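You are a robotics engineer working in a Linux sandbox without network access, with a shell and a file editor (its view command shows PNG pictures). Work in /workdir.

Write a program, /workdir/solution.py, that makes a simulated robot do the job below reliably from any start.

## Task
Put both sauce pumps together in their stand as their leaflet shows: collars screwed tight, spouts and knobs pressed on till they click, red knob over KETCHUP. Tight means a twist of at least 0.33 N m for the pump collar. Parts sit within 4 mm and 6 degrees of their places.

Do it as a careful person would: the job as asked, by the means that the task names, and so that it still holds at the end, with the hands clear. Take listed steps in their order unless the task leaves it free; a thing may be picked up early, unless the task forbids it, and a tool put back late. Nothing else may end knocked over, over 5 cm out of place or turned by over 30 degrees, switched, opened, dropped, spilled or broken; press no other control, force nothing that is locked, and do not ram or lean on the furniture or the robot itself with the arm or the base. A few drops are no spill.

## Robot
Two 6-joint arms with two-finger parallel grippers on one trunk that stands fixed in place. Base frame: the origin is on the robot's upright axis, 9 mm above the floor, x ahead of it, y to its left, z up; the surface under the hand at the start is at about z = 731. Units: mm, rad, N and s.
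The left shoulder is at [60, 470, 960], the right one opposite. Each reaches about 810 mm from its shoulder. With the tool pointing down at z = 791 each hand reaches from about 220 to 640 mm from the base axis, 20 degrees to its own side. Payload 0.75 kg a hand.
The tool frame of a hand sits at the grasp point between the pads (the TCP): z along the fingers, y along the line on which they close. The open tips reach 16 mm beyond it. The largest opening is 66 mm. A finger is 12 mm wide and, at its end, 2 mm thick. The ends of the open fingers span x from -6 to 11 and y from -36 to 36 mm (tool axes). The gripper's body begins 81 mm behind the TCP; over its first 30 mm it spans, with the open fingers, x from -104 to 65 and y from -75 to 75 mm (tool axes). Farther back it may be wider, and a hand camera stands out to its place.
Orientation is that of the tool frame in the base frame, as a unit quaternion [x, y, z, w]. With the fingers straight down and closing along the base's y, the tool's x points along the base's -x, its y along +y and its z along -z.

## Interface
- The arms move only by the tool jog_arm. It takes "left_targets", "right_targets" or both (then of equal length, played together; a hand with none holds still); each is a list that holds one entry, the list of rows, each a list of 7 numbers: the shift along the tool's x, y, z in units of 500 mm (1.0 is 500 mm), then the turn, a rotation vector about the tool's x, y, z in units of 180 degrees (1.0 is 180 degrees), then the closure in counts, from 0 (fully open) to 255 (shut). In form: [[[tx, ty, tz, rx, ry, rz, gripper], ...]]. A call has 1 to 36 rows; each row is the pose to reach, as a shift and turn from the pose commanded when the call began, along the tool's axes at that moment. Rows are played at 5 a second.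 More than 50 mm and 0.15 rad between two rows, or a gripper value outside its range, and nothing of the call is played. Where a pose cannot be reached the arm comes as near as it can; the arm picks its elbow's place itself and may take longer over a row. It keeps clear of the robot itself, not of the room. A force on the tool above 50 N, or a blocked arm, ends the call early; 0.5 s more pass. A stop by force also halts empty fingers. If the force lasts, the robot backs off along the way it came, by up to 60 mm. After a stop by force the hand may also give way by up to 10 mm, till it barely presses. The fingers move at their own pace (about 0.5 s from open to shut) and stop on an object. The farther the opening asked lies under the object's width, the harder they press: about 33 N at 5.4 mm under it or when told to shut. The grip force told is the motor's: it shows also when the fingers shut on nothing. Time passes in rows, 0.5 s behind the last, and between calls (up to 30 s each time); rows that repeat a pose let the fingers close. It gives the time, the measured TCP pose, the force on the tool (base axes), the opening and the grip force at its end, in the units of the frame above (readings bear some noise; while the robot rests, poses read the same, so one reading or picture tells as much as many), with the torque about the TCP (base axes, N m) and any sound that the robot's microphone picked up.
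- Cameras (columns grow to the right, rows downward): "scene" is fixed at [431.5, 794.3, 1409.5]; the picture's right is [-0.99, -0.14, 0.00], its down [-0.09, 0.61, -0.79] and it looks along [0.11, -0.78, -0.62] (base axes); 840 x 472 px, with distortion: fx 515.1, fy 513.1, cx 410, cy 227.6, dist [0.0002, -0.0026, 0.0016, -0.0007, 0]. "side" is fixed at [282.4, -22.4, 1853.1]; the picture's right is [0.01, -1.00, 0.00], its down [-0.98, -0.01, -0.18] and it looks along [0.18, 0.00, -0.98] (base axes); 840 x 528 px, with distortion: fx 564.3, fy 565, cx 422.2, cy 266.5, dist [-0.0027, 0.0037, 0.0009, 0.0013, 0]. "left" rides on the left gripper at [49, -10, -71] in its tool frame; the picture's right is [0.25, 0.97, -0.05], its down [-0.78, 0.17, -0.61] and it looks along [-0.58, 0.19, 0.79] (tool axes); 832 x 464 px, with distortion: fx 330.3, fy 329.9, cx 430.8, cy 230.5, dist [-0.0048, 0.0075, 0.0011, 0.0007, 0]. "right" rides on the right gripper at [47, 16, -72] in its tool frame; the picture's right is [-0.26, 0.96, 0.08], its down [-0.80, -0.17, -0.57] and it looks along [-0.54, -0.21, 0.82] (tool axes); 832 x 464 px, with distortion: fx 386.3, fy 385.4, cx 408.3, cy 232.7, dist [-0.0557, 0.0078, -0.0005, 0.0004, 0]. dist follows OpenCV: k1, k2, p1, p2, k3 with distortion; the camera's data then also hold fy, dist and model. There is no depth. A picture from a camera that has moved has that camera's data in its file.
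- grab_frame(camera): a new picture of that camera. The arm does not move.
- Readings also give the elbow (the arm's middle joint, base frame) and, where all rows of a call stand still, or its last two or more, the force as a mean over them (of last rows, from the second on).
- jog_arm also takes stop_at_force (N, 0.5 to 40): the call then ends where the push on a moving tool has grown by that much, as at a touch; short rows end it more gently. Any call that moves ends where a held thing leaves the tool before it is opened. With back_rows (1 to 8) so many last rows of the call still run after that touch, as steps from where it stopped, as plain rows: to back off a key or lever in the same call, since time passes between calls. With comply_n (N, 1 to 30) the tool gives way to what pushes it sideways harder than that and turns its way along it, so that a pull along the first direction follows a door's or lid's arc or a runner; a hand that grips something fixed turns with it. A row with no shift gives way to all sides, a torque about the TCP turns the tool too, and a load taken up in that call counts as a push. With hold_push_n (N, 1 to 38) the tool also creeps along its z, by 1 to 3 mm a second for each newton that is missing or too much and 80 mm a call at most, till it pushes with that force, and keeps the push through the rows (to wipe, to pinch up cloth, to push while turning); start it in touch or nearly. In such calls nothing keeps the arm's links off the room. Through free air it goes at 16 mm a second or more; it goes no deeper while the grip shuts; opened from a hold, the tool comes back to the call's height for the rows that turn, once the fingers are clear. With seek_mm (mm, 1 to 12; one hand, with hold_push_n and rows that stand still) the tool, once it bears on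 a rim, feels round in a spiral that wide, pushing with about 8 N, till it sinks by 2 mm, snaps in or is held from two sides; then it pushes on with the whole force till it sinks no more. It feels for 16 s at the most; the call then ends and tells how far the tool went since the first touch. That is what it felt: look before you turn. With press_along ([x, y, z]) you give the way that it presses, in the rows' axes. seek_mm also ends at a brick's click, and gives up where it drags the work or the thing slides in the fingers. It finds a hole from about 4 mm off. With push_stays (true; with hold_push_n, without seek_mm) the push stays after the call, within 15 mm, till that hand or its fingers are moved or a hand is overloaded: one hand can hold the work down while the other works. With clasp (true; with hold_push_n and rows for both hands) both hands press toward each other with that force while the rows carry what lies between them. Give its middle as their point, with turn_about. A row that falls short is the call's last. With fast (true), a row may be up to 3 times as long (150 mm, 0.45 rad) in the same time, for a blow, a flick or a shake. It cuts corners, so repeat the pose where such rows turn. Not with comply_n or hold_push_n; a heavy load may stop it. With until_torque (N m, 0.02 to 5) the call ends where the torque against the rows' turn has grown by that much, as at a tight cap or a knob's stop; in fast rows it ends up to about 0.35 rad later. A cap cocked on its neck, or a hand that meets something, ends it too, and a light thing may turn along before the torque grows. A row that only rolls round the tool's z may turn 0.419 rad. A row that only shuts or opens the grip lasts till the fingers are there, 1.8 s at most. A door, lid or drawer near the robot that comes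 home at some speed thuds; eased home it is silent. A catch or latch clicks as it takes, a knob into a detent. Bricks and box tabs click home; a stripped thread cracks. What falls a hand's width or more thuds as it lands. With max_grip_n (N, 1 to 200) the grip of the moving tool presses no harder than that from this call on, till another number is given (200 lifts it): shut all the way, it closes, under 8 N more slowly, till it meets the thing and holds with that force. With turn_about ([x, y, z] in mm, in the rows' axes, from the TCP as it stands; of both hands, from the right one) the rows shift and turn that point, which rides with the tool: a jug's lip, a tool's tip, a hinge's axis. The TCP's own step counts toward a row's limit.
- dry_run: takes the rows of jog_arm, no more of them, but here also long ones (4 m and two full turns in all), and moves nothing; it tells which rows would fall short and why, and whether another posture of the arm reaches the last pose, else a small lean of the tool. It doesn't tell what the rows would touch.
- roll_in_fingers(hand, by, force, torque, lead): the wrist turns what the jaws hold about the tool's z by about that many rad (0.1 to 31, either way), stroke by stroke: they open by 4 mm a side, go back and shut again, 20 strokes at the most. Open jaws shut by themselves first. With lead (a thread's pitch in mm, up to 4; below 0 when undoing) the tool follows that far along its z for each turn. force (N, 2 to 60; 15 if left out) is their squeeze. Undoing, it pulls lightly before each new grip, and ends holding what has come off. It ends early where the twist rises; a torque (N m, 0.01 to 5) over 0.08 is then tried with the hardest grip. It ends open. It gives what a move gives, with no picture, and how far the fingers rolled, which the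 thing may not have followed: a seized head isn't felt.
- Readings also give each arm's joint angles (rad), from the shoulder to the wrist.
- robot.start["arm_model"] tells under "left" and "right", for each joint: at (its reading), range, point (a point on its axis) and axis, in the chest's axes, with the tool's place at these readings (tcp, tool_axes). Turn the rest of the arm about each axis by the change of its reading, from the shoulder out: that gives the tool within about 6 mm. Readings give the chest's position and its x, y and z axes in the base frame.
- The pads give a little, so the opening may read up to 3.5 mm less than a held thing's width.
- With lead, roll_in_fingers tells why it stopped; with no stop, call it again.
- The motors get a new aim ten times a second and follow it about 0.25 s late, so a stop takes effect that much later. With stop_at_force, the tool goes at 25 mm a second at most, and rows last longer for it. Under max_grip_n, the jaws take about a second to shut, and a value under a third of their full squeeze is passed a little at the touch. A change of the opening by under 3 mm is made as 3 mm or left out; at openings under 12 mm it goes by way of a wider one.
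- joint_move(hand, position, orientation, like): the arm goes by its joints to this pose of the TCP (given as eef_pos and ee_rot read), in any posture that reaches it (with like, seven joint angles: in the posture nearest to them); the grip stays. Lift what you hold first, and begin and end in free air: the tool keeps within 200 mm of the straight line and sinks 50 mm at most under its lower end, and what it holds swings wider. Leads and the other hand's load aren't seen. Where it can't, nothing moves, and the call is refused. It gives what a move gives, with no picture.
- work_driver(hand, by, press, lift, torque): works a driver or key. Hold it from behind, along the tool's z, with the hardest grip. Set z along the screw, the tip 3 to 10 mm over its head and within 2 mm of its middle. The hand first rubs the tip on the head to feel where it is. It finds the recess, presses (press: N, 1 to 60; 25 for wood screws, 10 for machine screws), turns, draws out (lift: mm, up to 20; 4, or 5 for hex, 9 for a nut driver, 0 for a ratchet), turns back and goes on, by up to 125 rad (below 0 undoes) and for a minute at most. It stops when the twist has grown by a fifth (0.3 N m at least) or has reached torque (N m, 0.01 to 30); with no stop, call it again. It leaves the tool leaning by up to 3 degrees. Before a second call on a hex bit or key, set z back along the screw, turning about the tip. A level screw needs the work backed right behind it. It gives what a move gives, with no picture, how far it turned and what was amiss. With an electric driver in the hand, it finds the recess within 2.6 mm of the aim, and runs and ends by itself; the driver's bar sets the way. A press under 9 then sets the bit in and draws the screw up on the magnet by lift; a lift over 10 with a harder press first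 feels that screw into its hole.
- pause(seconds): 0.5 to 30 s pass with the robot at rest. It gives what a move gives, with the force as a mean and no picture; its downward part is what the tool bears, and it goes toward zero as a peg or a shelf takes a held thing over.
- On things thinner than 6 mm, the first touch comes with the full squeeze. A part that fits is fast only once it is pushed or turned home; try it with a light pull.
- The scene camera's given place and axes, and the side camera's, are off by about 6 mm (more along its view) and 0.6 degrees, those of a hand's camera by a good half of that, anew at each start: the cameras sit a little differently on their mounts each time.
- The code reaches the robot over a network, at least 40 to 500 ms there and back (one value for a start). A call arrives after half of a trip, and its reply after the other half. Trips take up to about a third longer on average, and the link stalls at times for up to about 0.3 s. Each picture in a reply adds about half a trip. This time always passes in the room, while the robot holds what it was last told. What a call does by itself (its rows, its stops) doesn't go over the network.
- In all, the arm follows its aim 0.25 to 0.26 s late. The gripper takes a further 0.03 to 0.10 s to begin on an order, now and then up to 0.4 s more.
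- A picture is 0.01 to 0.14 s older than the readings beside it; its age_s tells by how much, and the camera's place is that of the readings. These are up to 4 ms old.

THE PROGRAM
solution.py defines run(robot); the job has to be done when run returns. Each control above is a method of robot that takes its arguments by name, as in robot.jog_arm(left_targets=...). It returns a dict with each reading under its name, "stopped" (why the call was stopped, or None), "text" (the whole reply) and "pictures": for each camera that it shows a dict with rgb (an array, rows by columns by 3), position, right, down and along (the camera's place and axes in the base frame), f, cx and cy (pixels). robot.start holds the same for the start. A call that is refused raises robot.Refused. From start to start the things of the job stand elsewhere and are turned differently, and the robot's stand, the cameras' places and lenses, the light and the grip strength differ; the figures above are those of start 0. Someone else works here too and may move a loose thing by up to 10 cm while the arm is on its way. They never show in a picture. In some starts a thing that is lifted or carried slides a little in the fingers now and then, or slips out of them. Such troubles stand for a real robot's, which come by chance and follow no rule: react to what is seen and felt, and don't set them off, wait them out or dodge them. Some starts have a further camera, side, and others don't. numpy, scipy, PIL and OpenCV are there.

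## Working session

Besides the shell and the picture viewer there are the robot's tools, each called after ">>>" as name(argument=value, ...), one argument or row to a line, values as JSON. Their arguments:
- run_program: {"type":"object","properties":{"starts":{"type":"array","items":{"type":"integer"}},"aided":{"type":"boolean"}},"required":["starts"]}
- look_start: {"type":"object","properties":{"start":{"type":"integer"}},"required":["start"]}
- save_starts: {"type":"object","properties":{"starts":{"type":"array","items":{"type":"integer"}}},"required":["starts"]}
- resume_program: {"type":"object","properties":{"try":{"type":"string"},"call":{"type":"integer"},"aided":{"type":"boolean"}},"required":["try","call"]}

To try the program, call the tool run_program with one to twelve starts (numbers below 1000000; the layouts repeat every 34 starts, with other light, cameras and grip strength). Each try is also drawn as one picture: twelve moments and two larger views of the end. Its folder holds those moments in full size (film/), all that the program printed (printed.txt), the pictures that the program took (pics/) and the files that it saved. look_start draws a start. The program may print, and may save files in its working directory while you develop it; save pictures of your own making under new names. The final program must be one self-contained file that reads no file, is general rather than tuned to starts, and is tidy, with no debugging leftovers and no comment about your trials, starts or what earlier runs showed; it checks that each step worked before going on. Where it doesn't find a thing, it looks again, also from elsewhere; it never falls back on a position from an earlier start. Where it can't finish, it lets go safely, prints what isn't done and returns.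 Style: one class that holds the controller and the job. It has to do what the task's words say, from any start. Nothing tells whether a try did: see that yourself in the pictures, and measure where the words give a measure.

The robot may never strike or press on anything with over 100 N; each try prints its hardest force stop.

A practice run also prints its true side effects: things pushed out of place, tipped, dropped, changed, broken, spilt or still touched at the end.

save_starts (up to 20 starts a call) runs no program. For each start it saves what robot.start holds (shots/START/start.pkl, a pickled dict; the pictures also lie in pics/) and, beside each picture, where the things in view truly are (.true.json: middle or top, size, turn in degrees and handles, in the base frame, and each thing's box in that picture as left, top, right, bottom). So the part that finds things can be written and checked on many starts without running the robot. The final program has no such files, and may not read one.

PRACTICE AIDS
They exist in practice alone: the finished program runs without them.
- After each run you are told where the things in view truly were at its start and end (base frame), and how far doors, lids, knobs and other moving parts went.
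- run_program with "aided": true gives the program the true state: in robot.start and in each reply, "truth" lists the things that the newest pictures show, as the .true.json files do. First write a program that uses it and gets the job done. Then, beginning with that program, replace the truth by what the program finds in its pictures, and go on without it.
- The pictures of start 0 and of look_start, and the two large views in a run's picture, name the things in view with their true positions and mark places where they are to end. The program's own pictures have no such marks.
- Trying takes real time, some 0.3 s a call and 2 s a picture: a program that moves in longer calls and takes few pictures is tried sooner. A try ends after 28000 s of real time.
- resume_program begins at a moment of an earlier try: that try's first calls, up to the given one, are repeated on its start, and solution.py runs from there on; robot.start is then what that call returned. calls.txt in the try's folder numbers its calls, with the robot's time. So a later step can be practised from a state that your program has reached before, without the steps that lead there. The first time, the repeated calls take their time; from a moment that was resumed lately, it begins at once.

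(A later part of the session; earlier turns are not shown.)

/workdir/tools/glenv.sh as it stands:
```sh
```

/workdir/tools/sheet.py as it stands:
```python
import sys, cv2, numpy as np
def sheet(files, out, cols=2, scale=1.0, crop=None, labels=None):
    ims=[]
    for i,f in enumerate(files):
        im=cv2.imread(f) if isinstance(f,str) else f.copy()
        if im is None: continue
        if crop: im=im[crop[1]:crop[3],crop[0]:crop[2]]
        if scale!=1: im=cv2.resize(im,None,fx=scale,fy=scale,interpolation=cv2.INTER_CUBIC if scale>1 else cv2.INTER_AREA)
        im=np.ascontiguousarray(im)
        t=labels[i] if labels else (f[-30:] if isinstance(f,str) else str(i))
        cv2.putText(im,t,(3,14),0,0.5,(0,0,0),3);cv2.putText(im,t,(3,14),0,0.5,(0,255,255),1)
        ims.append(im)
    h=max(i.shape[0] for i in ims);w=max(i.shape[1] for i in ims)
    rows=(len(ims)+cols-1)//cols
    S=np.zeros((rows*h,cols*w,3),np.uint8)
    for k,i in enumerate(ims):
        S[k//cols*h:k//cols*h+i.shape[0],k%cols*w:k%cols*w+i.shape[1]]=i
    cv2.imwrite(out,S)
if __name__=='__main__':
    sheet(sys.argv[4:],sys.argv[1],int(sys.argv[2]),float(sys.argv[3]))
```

```bash
cd /workdir && cat code/f_move.py; cat tools/dev.py; cat tools/env.sh
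```

```text
    # ----------------------------------------------------------------------------------------------- moving

    def note_pose(self, arm, reading, q):
        arm.reading, arm.q = reading, joints(arm.shoulder, reading, q)[0] if abs(q[4]) > .05 else q

    def listen(self, reply):
        self.clicks += any(sound in reply.get("text", "").partition("heard")[2] for sound in ("click", "snap"))
        return reply

    def note(self, reply):
        for arm in self.arms:
            at, quaternion, angles, arm.width, arm.force, arm.moment = (np.array(reply[f"{arm.hand}_{name}"]) for name in (
                "eef_pos", "ee_rot", "joint angles", "gripper_width", "contact_force", "moment"))
            self.note_pose(arm, pose(Rotation.from_quat(quaternion).as_matrix(), at),
                           np.delete(angles, 2) * np.where([1, 0, 0, 1, 0, 1], -SIDE[arm.hand], 1))
        self.listen(reply)

    def play(self, arm, aims):
        """Sets the fingers, then commands the tool through poses."""
        rows, arm.last_opening = [arm.aim] * (1 + 2 * (arm.opening != arm.last_opening)), arm.opening
        for aim in aims:
            last, step = rows[-1], gap(rows[-1], aim)
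            count = int(max(norm(step[:3]) / .14, norm(step[3:]) / 47)) + 1
            rows += [nudged(last, step * (k + 1) / count) for k in range(count)]
        while len(rows) > 1:
            steps = gap(np.eye(4), inverse(arm.aim) @ np.array(rows[1:37]))
            steps = steps[np.cumsum(norm(steps[:, :3]) > 2.9) == 0]
            targets = np.c_[steps[:, 3:] / 500, steps[:, :3] / np.pi, [round(255 - 255 * arm.opening / WIDE_OPEN)] * len(steps)]
            reply = self.robot.jog_arm(**{f"{arm.hand}_targets": [targets.tolist()]}, max_grip_n=arm.squeeze)
            self.note(reply)
            rows = rows[len(steps):]
            arm.aim = rows[0]
            if reply["stopped"]:
                for each in self.arms:
                    each.aim, each.in_step = each.reading, False
                raise RuntimeError(f"the {arm.hand} arm was {reply['stopped']}")

    def drive(self, arm, path, push=None):
        """Takes the joints along a path, making up for sag and friction; in touch, with a push (N) at the tips."""
        if not arm.in_step:
            self.get_in_step(arm)
        path = np.array(path) - self.offsets[arm.slot]
        (sag, play), steps, ways = sag_and_play(path), np.diff(np.r_[arm.q[None], path], axis=0), [np.zeros(6)]
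        moving = np.abs(steps).sum(0) > LEAST_MOVE
        for step in steps:
            ways.append(np.clip(ways[-1] + 2 * step / LEAST_MOVE, -1, 1) * moving)
        aims = path - sag + ways[1:] * play + arm.trim
        if push is not None:
            aims += [np.r_[np.cross(apply(links(arm.shoulder, q)[3], TIPS), push), push] @ joint_twists(arm.shoulder, q)
                     / STIFFNESS for q in path]
        self.play(arm, links(arm.shoulder, np.r_[aims, aims[-1:]])[3])
        if push is None and abs(arm.q[4]) > .15:
            free = span(links(arm.shoulder, path[-1])[3], arm.reading, 100) < 4
            arm.trim = np.clip(.85 * arm.trim + .3 * (path[-1] - arm.q) * moving * free, -.25 * DEG, .25 * DEG)

    def reach(self, arm, T, near=None):
        return joints(arm.shoulder, T @ inverse(arm.tool.T), self.angles(arm) if near is None else near)

    def trace(self, arm, tools):
        """The joint angles that take the tool on through a row of poses."""
        path = [self.angles(arm)]
        for T in tools:
            path.append(self.reach(arm, T, path[-1])[0].clip(JOINT_LOW - .06, JOINT_HIGH + .06))
        if span(links(arm.shoulder, path[-1])[3] @ arm.tool.T, tools[-1]) > 1 + span(tools[0], tools[-1]) / 8:
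            raise RuntimeError(f"the {arm.hand} arm does not reach that far")
        return path[1:]

    def glide(self, arm, T, pace=10, push=None):
        """Moves the tool in a straight line, by about so many mm a row; gives the step that is then missing."""
        here = self.pose_of(arm.tool)
        self.drive(arm, self.trace(arm, nudged(here, np.outer(eased(span(here, T) / pace), gap(here, T)))), push)
        return gap(self.pose_of(arm.tool), T)

    def close_in(self, arm, T, within=1., pace=10):
        """Glides and corrects until the tool is within so many mm of the pose; tells whether the way was free."""
        for _ in range(4):
            missing = self.glide(arm, T, pace)
            if norm(missing[3:]) > 7 or norm(missing * [60, 60, 60, 1, 1, .5]) < within:
                break
        return norm(missing[3:]) < 3.5

    def wiggle(self, arm, T):
        """Presses lightly toward a pose while the tool circles, so that a part slips off a rim and into its hole."""
        angles = np.arange(18) * .8
        circle = np.c_[np.cos(angles), np.sin(angles), 0 * angles] * np.interp(angles, [0, 10, angles[-1]], [1, 3, 0])[:, None]
        self.drive(arm, self.trace(arm, shifted(T, circle)), -Z)

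    def open_to(self, arm, opening):
        arm.opening = min(opening, WIDE_OPEN)
        self.play(arm, [])

    def room(self, tools, balls, obstacles, far):
        """For each solid and each tool pose, how far it stays from balls that ride with the tool, up to far."""
        groups = np.pad(balls, ((0, -len(balls) % 16), (0, 0)), "edge").reshape(-1, 16, 4).astype("f")
        centres, found = groups[..., :3].mean(1), [np.full(len(tools), far, "f")]
        reach = (norm(groups[..., :3] - centres[:, None]) + groups[..., 3]).max(1) + far
        for shape, W, size in obstacles:
            M = (inverse(W) @ tools / size).astype("f")
            coarse = apply(M, centres).astype("f")
            for body in SOLIDS[shape]:
                i, j = np.nonzero(distance_to(body, coarse) * size < reach)
                if len(i):
                    points = groups[j, :, :3] @ M[i, :3, :3].swapaxes(1, 2) + M[i, None, :3, 3]
                    found.append(found[0].copy())
                    np.minimum.at(found[-1], i, (distance_to(body, points) * size - groups[j, :, 3]).min(1))
        return np.array(found)

    def obstacles(self, but=None):
        return [("platform", np.eye(4), 1)] + [
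            (frame.shape, self.pose_of(frame), self.scale) for frame in self.frames
            if frame.shape in SOLIDS and frame.known and frame is not but and not (frame.parent and frame.parent.arm)]

    def load(self, arm):
        """Balls round a hand and what it holds, in the tool's frame."""
        balls = hand_balls(max(arm.width, arm.opening))
        if arm.held:
            balls = np.r_[balls, np.insert(apply(scaled(arm.held.T, self.scale), arm.held.kind.cloud), 3, 3, axis=1)]
        return balls

    def apart(self, arm, path, others):
        """For each posture of an arm, how far it stays from the other arm in any of its postures."""
        found = []
        for one, postures in ((arm, path), (arm.other, others)):
            balls = [(0, 0, -5, 40), (0, 40, -70, 55), (0, -40, -70, 55), (40, 0, -90, 42), (-70, 0, -120, 50),
                     (0, 0, -135, 50), (0, 0, -200, 55)]
            if one.held:
                balls.append((*apply(one.held.T, one.held.kind.shape.middle), one.held.kind.shape.radius))
            balls, (_, fore, _, tool) = np.array(balls), links(one.shoulder, np.array(postures))
            found += [np.concatenate([apply(tool, balls[:, :3]), apply(fore, np.outer([60, 150, 230], X))], 1),
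                      np.r_[balls[:, 3], 55, 55, 55]]
        own, radii, theirs, their_radii = found
        return (norm(own[:, :, None, None] - theirs) - radii[:, None, None] - their_radii).min((1, 2, 3))

    def routes(self, arm, start, goal):
        """Ways from one posture to another, the plainest first."""
        def raised(q, height):
            tool = links(arm.shoulder, q)[3][:3, 3]
            return q - np.eye(6)[1] * max(height - tool[2], 0) / max(norm(tool - arm.shoulder), 300)

        heights = links(arm.shoulder, np.array([start, goal]))[3][:, 2, 3]
        for height in heights.min() + np.array([0, 30, 60, 100, 140, 190, 250, 320]):
            yield [start, raised(start, height), raised((start + goal) / 2, height), raised(goal, height), goal]
        for number in range(60):
            via = [raised(q, height + self.random.uniform(20, 200)) + self.random.normal(0, number / 300, 6)
                   for q, height in zip((start, goal), heights)]
            between = arm.parked + self.random.random() * ((via[0] + via[1]) / 2 - arm.parked)
            yield np.clip([start, via[0], between, via[1], goal], JOINT_LOW + [0, 0, .35, 0, 0, 0], JOINT_HIGH)

    def travel(self, arm, goal):
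        """Takes an arm to a posture on a way that keeps clear of everything; the other arm makes room."""
        start, balls, obstacles, best = self.angles(arm), self.load(arm), self.obstacles(), (-np.inf,)
        if norm(goal - start) < .01:
            return
        for stops in self.routes(arm, start, goal):
            path = joint_line(stops, .018)
            tools = links(arm.shoulder, path)[3]
            room, way = self.room(tools, balls, obstacles, 30).min(0), np.r_[0, np.cumsum(span(tools[1:], tools[:-1], 100))]
            need = np.minimum(min(room[0], 8) - 2 + .2 * way, min(room[-1], 8) - 2 + .2 * (way[-1] - way)).clip(None, 28)
            best = max(best, ((room - need).min(), path, tools, room), key=lambda found: found[0])
            if best[0] >= 0:
                break
        _, path, tools, room = best
        if room.min() < min(room[0], room[-1], 5) - 2:
            raise RuntimeError(f"the {arm.hand} arm finds no free way")
        gaps = self.apart(arm, path, [self.angles(arm.other)])
        if gaps.min() < min(gaps[0] - 3, 15) and goal is not arm.parked:
            self.park(arm.other)
        steps = np.maximum(span(tools[1:], tools[:-1], 335), 200 * np.abs(np.diff(path, axis=0)).max(1))
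        way = np.cumsum(steps) - steps / 2
        pace = np.minimum(5 * np.sqrt(np.minimum(way, steps.sum() - way)), 5 + 1.3 * np.minimum(room[1:], room[:-1]).clip(0))
        rows = np.r_[0, np.cumsum(steps / pace)]
        marks = np.linspace(0, rows[-1], int(rows[-1]) + 2)[1:]
        self.drive(arm, np.transpose([np.interp(marks, rows, angles) for angles in path.T]))

    def get_in_step(self, arm):
        """An absolute move to where the arm is, after which its commanded pose is known exactly."""
        aim = links(arm.shoulder, arm.q - sag_and_play(arm.q)[0])[3]
        like = np.insert(arm.q * np.where([1, 0, 0, 1, 0, 1], -SIDE[arm.hand], 1), 2, 0)
        self.note(self.robot.joint_move(hand=arm.hand, position=aim[:3, 3].tolist(), like=like.tolist(),
                                        orientation=Rotation.from_matrix(aim[:3, :3]).as_quat().tolist()))
        arm.aim, arm.in_step = aim, True

    def park(self, arm):
        self.travel(arm, arm.parked)

    def make_room(self, arm, postures):
        if self.apart(arm, postures, [self.angles(arm.other)]).min() < 15:
            self.park(arm.other)

    def watch(self, arm, point, others=(), rise=30, nearest=170):
        """Puts a hand where its camera sees a point from about so many degrees above, clear of the other's postures."""
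        radial, others = np.arctan2(*(point - arm.shoulder)[1::-1]), [*others, self.angles(arm.other)]
        aside, above, distance = (grid.ravel() for grid in np.meshgrid(
            np.arange(-60, 61, 15), np.arange(15, 76, 10), nearest + np.array([0, 40, 90, 160])))
        R = tool_axes(radial + aside * DEG, (52 - above) * DEG)
        eyes = point - R @ arm.mount[:3, 2] * distance[:, None]
        postures, margin = self.reach(arm, pose(R, eyes - R @ arm.mount[:3, 3]), np.zeros(6))
        cost = np.abs(aside) / 40 + np.abs(above - rise) / 15 + distance / 60 + 99 * (margin < .03)
        arm.opening, tools = WIDE_OPEN, links(arm.shoulder, postures)[3]
        cost += 99 * (self.room(tools, self.load(arm), self.obstacles(), 30).min(0) < 28)
        cost += (99 if len(others) > 1 else 2) * (self.apart(arm, postures, others) < 18)
        ring = point + 14 * np.array([X, Y, -X, -Y, 0 * Z])
        bodies = [(MESHES[shape], scaled(W, size)) for shape, W, size in self.obstacles() if shape in MESHES]
        bodies += [(MESHES["finger"], self.pose_of(finger)) for finger in arm.other.fingers]
        for k in np.argsort(cost)[:30]:
            to_camera = inverse(tools[k] @ arm.mount)
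            points = apply(to_camera, ring)
            cost[k] += (cast([(shape, to_camera @ W) for shape, W in bodies], points / points[:, 2:])[0]
                        < points[:, 2] - 30).sum() + self.random.random() / 2 - 9
        if cost.min() > 50:
            return False
        self.travel(arm, postures[cost.argmin()])
        return True

"""Development wrapper: logs calls, looks and states. Options in /workdir/dev.json."""
import sys,os,json,pickle,gzip,time,glob,traceback,shutil,functools,numpy as np
sys.path[:0]=['/workdir/build']
import sol
from sol import *
np.set_printoptions(precision=1,suppress=True,linewidth=170)
def desc(T):z=T[:3,2];return f'{T[:3,3]} t{np.degrees(np.arccos(np.clip(-z[2],-1,1))):.0f} a{np.degrees(np.arctan2(z[1],z[0])):.0f}'
def pdesc(T):return f'{T[:3,3]} tilt {np.degrees(np.arccos(np.clip(T[2,2],-1,1))):.1f} yaw {np.degrees(heading(T)):.1f}'
def short(v):
    if isinstance(v,Record):
        if hasattr(v,'hand'):return v.hand
        if hasattr(v,'kind'):return f'{v.kind.name}#{v.number}'
        if hasattr(v,'name'):return v.name
        if hasattr(v,'number'):return str(v.shape)
        return '{'+' '.join(f'{k}={short(x)}' for k,x in vars(v).items())+'}'
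    if isinstance(v,np.ndarray):return desc(v) if v.shape==(4,4) else str(v) if v.size<8 else f'arr{v.shape}'
    if isinstance(v,(tuple,list)):return '('+','.join(short(x) for x in v[:6])+')'
    if isinstance(v,dict):return ','.join(map(str,v))
    if isinstance(v,float):return f'{v:.2f}'
    return str(v)
def save(c,path):
    d={k:v for k,v in vars(c).items() if k not in('robot','net')}
    with gzip.open(path,'wb',1) as f:pickle.dump(d,f)
def load(path,robot=None,cls=None):
    c=object.__new__(cls or PumpAssembly);vars(c).update(pickle.load(gzip.open(path)));c.robot=robot;c.net=sol.load_net()
    if not hasattr(c,'mat'):
        c.mat,c.stand=c.frames[:2];c.mat.shape,c.stand.shape='mat','stand';c.stand.T=np.eye(4);c.landmarks.pop(1);c.stand.kind,c.stand.bay,c.stand.fit=STAND,None,None;c.parts.insert(0,c.stand);c.surveyed=True;c.clicks=0
        for p in c.seated.values():
            if p.parent is c.mat:p.parent=c.stand
            if p.kind.name in('ball','spring'):p.T=pose(at=KINDS[p.kind.name].seat)
        for a in c.arms:a.squeeze=200;a.last_opening=a.opening
    for p in c.parts:p.kind=KINDS.get(p.kind.name,STAND)
    return c
class Logged:
    def __init__(s,robot,n=0):s.r=robot;s.start=robot.start;s.n=n;s.t=robot.start.get('time',0);s.f=open('trace.txt','w',1);s.depth=0;s.log=open('calls.pkl','wb');s.looks=open('looks.pkl','wb');s.pic={};s.truth=None;s.mark=n;s.began=time.time()
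    def say(s,*a):print(f'{s.n:4} {s.t:6.1f} '+' '*s.depth,*a,file=s.f)
    def __getattr__(s,name):
        def call(**k):
            if s.n-s.mark>OPT.get('patience',130) or time.time()-s.began>60*OPT.get('minutes',70):raise SystemExit('dev limit')
            try:r=getattr(s.r,name)(**k)
            except s.r.Refused as e:s.say('REFUSED',name,e);raise
            s.n+=1;s.t=r.get('time',s.t)
            for cam in r.get('pictures') or {}:s.pic[cam]=s.n
            if r.get('truth'):s.truth=r['truth']
            pickle.dump((s.n,name,k,{a:b for a,b in r.items() if a!='pictures'}),s.log);s.log.flush()
            ex=[l for l in r['text'].split('\n') if 'ound' in l and 'round' not in l or 'heard' in l or 'microph' in l]
            if r.get('stopped') or ex:s.say('!!',r.get('stopped'),*ex)
            return r
        return s.r.Refused if name=='Refused' else call
QUIET=set('''scale add_part listen add_frame loosen size angles base_of pose_of in_world in_frame hang twists belief believe in_sight fit take_in look ground guesses lay note_pose note play drive reach
 trace room obstacles load apart routes grips_of crowding strain holds spots shows host_of seat_of stir check_grip grips_well advance recover check_held go_to make_room run'''.split())
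class Dev(PumpAssembly):
    def take_in(c,pictures,*a,**k):
        t=time.process_time();r=super().take_in(pictures,*a,**k);R=c.robot
        frames=[(f.shape,c.pose_of(f),c.size(f),getattr(f,'fit',None),f.number,bool(f.parent and f.parent.arm)) for f in c.frames if f.shape and f.known]
        for name,v in zip(pictures,c.views[-len(pictures):]):
            pickle.dump(dict(n=R.pic.get(name,0),name=name,pic={k:x for k,x in pictures[name].items() if k!='rgb'},labels=cv2.imencode('.png',v.labels)[1],C=c.pose_of(v.camera),frames=frames,truth=R.truth,
                             offsets=c.offsets,tools={a.hand:(c.pose_of(a.tool),float(a.width),c.angles(a)) for a in c.arms}),R.looks)
        R.looks.flush();R.say('look',*pictures,f'stand {r:.2f}',' '.join(f'{p.kind.name[:3]}{p.number}:{p.fit:.2f}' for p in c.parts if p.fit is not None and (p.fit<.6 or p.parent.arm or p is getattr(c,'focus',None))),f'({time.process_time()-t:.1f}s)',
                              *[f'held {pdesc(c.pose_of(a.held))}' for a in c.arms if a.held]);return r
def traced(name):
    f=getattr(PumpAssembly,name)
    def g(c,*a,**k):
        R=c.robot
        if name in OPT.get('keep',['put_in','insert','screw','press','seek','set_down','pick','push_home']):
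            vs=c.views;c.views=[Record(**{**vars(v),'rgb':None}) for v in vs] if c.seated else vs;save(c,f'state_{R.n:04}_{name}.pkl');c.views=vs
        if name=='approach':c.focus=a[1]
        if name in('put_in','screw','push_home'):
            R.mark=R.n;R.say('real',round((time.time()-R.began)/60,1))
            if name=='put_in' and a[0].name==OPT.get('until'):raise SystemExit('dev end')
        leaf=name in('glide','open_to','travel','get_in_step','find','plan','choose','redness')
        if not leaf and name!='close_in':R.say(name,*map(short,a),*[f'{x}={short(y)}' for x,y in k.items()])
        R.depth+=1;t=time.process_time()
        try:r=f(c,*a,**k)
        except Exception as e:R.say('xx',name,repr(e)[:200]);raise
        finally:R.depth-=1
        t=time.process_time()-t;t=f'({t:.1f}s)' if t>.3 else ''
        if name=='glide':e=gap(a[1],c.pose_of(a[0].tool));R.say(name,a[0].hand,desc(a[1]),'err',e[3:],np.degrees(e[:3]),'F',a[0].force,'Mz',a[0].moment[2],'w',a[0].width,*map(short,k.values()))
        elif name=='open_to':R.say(name,a[0].hand,short(float(a[1])),'->',a[0].width)
        elif name in('travel','get_in_step'):R.say(name,a[0].hand,desc(c.pose_of(a[0].tool)),'err',gap(links(a[0].shoulder,a[1])[3],c.base_of(a[0].tool))[3:] if a[1:] else '',t)
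        elif name=='find':R.say(name,short(a[0]),f'{a[0].fit:.2f}',pdesc(c.pose_of(a[0])),t)
        elif leaf:R.say(name,*map(short,a),'->',short(r),t)
        elif r is not None and name not in('carry',) and not(name in('close_in','watch') and r):R.say(' ->',short(r))
        return r
    return g
OPT=json.load(open('/workdir/dev.json')) if os.path.exists('/workdir/dev.json') else {}
for n,f in vars(PumpAssembly).items():
    if callable(f) and n not in QUIET and n not in OPT.get('quiet',[]) and not n.startswith('_') and not isinstance(f,staticmethod):setattr(Dev,n,traced(n))
def run(robot):
    t0=time.process_time();open('code.py.txt','w').write(open('/workdir/build/sol.py').read().split('\nWEIGHTS = ')[0])
    if robot.start.get('time',0)>0:
        here=os.getcwd().split('_start')[1].split('_')[0]
        path=[p for p in OPT['states'] if p.split('_start')[1].split('/')[0].split('_')[0]==here][0];R=Logged(robot,int(path.split('state_')[1][:4]));c=load('/workdir/runs/'+path,R,Dev)
    else:R=Logged(robot);c=Dev(R)
    try:
        if OPT.get('script'):exec(open('/workdir/'+OPT['script']).read(),{**globals(),'c':c,'R':R})
        else:c.run()
    except SystemExit as e:R.say(e);print(e)
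    except Exception:R.say(traceback.format_exc());print(traceback.format_exc()[-400:])
    save(c,f'state_{R.n:04}_end.pkl');print(f'calls {R.n} time {R.t:.0f} cpu {time.process_time()-t0:.0f} seated {len(c.seated)}')
. /workdir/tools/glenv.sh
export LP_NUM_THREADS=0 OPENBLAS_NUM_THREADS=1 MALLOC_MMAP_THRESHOLD_=1000000000 MALLOC_TRIM_THRESHOLD_=1000000000
bgrun(){ python -c "import subprocess,sys;subprocess.Popen(sys.argv[2:],stdout=open(sys.argv[1],'w'),stderr=subprocess.STDOUT,stdin=subprocess.DEVNULL,start_new_session=True,preexec_fn=lambda:__import__('os').nice(15))" "$@"; }
waittrain(){ for i in $(seq 1 114); do pgrep -f "python3.13 tools/train.py" >/dev/null || break; sleep 5; done; }
train2(){ rm -f /dev/shm/n*.bin; bgrun /tmp/train11.log python tools/train.py "$@"; sleep 3; bgrun /tmp/train12.log python tools/train.py "$@"; }
export PYTHONPATH=$PYTHONPATH:/workdir/tools:/workdir/build
tr_(){ awk -v a=$2 -v b=$3 '$1>=a && $1<=b' $(python -c "import view;print(view.folder('$1'))")/trace.txt | grep -v " trace \|  -> (\[" | sed -E 's/ +/ /g;s/\[ /[/g;s/^ ([0-9]+) [0-9.]+/\1/;s/ \([0-9.]+s\)//;s/ left / L /;s/ right / R /' | cut -c1-${4:-150}; }
```

```bash
cd /workdir && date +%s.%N && sleep 3 && cat tools/ed.py tools/tdry.py && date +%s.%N
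```

```text
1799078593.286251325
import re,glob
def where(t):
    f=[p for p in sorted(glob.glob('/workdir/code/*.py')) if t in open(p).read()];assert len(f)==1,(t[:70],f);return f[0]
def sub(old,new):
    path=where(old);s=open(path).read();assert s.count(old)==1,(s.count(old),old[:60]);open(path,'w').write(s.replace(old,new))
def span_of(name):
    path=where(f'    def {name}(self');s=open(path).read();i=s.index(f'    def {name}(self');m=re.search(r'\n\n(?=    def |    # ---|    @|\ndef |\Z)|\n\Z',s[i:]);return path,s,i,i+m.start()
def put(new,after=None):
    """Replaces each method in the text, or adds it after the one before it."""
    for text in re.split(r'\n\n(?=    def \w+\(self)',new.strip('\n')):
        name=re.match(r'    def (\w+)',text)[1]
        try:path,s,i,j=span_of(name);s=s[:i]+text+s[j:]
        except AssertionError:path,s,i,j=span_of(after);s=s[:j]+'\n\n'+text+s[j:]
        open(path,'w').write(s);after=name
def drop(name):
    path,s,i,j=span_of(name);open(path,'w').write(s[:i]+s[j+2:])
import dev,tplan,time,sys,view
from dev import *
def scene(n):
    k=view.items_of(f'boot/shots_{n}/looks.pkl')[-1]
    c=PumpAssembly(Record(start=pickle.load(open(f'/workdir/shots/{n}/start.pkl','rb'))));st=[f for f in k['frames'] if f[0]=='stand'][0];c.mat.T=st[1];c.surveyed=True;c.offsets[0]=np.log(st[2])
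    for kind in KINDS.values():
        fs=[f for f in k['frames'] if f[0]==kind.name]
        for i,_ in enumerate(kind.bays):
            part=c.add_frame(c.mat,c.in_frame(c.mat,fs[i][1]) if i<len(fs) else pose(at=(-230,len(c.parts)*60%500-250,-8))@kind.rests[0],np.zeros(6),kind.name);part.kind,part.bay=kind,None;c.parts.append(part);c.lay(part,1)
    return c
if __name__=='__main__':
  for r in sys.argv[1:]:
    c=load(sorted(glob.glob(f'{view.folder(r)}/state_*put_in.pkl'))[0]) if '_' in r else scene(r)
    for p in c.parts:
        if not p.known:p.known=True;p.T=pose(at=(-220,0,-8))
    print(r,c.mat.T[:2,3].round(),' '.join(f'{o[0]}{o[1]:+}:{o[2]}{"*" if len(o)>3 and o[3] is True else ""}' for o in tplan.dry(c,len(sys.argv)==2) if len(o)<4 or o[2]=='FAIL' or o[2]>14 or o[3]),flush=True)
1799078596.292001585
```

```bash
cd /workdir && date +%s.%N && cat tools/sumup.py tools/seats.py tools/truth.py tools/view.py; ls runs/017_start20 | head -40; df -h /workdir | tail -1
```

```text
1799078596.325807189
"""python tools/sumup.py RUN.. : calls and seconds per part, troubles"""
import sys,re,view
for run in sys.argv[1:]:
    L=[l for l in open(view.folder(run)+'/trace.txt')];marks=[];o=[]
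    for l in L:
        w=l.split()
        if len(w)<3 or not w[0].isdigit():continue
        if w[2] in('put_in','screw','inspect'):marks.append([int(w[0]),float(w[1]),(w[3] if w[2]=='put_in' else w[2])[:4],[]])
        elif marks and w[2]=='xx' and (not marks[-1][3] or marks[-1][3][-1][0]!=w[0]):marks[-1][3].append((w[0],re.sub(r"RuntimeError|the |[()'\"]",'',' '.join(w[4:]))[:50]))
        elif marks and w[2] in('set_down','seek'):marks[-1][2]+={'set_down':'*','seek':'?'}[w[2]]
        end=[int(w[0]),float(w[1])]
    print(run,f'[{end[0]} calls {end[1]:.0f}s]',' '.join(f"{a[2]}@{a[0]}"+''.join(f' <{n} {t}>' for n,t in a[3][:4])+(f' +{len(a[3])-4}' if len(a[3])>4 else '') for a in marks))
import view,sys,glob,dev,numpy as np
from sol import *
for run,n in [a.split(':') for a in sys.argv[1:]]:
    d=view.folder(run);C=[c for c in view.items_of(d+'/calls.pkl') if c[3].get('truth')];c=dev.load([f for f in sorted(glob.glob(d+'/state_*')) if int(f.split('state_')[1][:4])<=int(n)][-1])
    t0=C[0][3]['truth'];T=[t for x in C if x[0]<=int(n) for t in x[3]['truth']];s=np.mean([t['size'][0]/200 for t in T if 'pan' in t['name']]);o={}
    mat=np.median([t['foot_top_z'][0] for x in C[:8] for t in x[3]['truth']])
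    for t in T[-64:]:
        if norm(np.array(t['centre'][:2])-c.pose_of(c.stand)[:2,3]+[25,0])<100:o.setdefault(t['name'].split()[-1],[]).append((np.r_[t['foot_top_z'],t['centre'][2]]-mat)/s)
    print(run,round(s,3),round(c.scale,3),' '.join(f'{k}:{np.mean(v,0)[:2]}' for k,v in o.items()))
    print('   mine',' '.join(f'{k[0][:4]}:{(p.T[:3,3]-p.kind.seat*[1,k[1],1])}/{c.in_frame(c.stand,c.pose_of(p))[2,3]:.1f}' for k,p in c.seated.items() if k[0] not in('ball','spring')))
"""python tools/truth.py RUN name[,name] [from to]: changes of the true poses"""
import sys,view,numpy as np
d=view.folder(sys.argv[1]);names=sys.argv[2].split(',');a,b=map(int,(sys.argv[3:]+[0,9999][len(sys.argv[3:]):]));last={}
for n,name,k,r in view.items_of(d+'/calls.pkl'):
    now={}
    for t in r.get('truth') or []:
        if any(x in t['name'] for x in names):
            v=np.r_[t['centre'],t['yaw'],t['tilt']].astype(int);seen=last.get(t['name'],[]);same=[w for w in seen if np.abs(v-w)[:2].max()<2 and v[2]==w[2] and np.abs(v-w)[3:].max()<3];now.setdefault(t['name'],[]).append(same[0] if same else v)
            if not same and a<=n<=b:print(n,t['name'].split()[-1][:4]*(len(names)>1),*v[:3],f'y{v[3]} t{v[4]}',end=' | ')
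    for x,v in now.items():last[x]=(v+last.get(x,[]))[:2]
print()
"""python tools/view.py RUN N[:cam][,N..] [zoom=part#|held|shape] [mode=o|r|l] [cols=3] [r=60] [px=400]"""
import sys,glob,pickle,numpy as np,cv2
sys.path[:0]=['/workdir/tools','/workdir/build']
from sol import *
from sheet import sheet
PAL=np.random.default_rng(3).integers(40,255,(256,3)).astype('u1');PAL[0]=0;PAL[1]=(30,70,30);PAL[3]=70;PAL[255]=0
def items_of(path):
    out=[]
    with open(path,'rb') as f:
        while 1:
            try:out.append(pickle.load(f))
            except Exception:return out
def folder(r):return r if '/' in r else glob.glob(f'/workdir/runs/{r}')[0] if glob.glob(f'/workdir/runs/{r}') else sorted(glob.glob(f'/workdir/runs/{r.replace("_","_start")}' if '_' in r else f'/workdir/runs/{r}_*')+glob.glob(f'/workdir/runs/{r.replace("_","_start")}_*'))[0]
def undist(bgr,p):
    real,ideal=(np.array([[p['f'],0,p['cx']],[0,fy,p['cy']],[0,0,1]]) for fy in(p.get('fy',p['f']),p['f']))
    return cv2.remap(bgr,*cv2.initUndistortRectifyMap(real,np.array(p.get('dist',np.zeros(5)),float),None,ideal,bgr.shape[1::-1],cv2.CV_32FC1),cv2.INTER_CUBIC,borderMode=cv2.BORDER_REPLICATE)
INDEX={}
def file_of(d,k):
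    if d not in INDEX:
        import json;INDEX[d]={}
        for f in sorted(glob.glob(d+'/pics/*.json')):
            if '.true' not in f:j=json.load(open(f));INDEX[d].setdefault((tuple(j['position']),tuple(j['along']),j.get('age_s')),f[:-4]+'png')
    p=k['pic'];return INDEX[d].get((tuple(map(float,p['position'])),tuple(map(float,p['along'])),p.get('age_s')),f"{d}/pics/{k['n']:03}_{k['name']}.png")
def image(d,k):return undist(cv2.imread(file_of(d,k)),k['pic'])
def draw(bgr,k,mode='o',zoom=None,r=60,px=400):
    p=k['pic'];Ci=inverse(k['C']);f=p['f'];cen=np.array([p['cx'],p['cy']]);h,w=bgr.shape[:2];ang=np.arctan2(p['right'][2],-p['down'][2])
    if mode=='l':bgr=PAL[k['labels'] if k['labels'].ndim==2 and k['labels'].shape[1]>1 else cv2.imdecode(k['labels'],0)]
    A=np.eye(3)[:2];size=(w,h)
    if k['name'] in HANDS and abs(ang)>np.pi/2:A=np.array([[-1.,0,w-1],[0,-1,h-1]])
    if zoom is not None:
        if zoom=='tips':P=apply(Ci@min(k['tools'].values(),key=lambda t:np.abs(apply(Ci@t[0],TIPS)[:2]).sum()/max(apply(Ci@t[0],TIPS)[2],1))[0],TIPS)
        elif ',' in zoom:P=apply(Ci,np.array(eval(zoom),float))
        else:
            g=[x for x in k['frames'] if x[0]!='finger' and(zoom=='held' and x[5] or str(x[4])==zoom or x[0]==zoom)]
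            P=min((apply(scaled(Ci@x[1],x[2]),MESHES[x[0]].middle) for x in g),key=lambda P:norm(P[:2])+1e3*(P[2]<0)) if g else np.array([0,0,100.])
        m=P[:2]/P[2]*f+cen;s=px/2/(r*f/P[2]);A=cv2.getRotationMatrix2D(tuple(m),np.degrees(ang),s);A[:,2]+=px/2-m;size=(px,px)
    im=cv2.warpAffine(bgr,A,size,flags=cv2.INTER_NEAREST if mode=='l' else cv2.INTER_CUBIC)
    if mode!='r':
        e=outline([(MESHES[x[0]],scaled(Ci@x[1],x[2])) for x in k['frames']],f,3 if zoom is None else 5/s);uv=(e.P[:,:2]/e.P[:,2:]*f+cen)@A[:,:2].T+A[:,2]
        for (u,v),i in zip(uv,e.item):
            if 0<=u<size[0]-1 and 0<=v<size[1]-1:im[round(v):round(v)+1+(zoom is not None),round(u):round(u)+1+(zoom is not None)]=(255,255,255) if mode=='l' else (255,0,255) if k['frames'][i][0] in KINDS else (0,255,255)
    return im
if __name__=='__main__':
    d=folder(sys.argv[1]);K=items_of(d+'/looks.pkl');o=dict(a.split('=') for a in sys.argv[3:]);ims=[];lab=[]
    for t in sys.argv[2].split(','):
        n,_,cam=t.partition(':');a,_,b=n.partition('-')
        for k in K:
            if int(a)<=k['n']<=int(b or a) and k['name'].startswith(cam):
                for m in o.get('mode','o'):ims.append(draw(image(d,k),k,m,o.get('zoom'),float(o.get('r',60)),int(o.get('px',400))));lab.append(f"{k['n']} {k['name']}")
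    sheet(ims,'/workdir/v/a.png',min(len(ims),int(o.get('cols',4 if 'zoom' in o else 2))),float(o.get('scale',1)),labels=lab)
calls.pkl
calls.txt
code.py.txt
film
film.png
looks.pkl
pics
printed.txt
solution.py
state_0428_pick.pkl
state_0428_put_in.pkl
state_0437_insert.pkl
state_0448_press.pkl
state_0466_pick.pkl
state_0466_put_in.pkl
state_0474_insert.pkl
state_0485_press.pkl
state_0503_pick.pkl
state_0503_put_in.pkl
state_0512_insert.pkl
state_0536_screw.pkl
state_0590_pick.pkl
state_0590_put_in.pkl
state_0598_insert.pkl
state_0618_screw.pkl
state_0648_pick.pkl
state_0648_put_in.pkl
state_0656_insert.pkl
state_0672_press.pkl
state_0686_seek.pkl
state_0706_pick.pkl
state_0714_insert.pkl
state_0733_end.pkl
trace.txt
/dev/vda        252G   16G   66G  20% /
```

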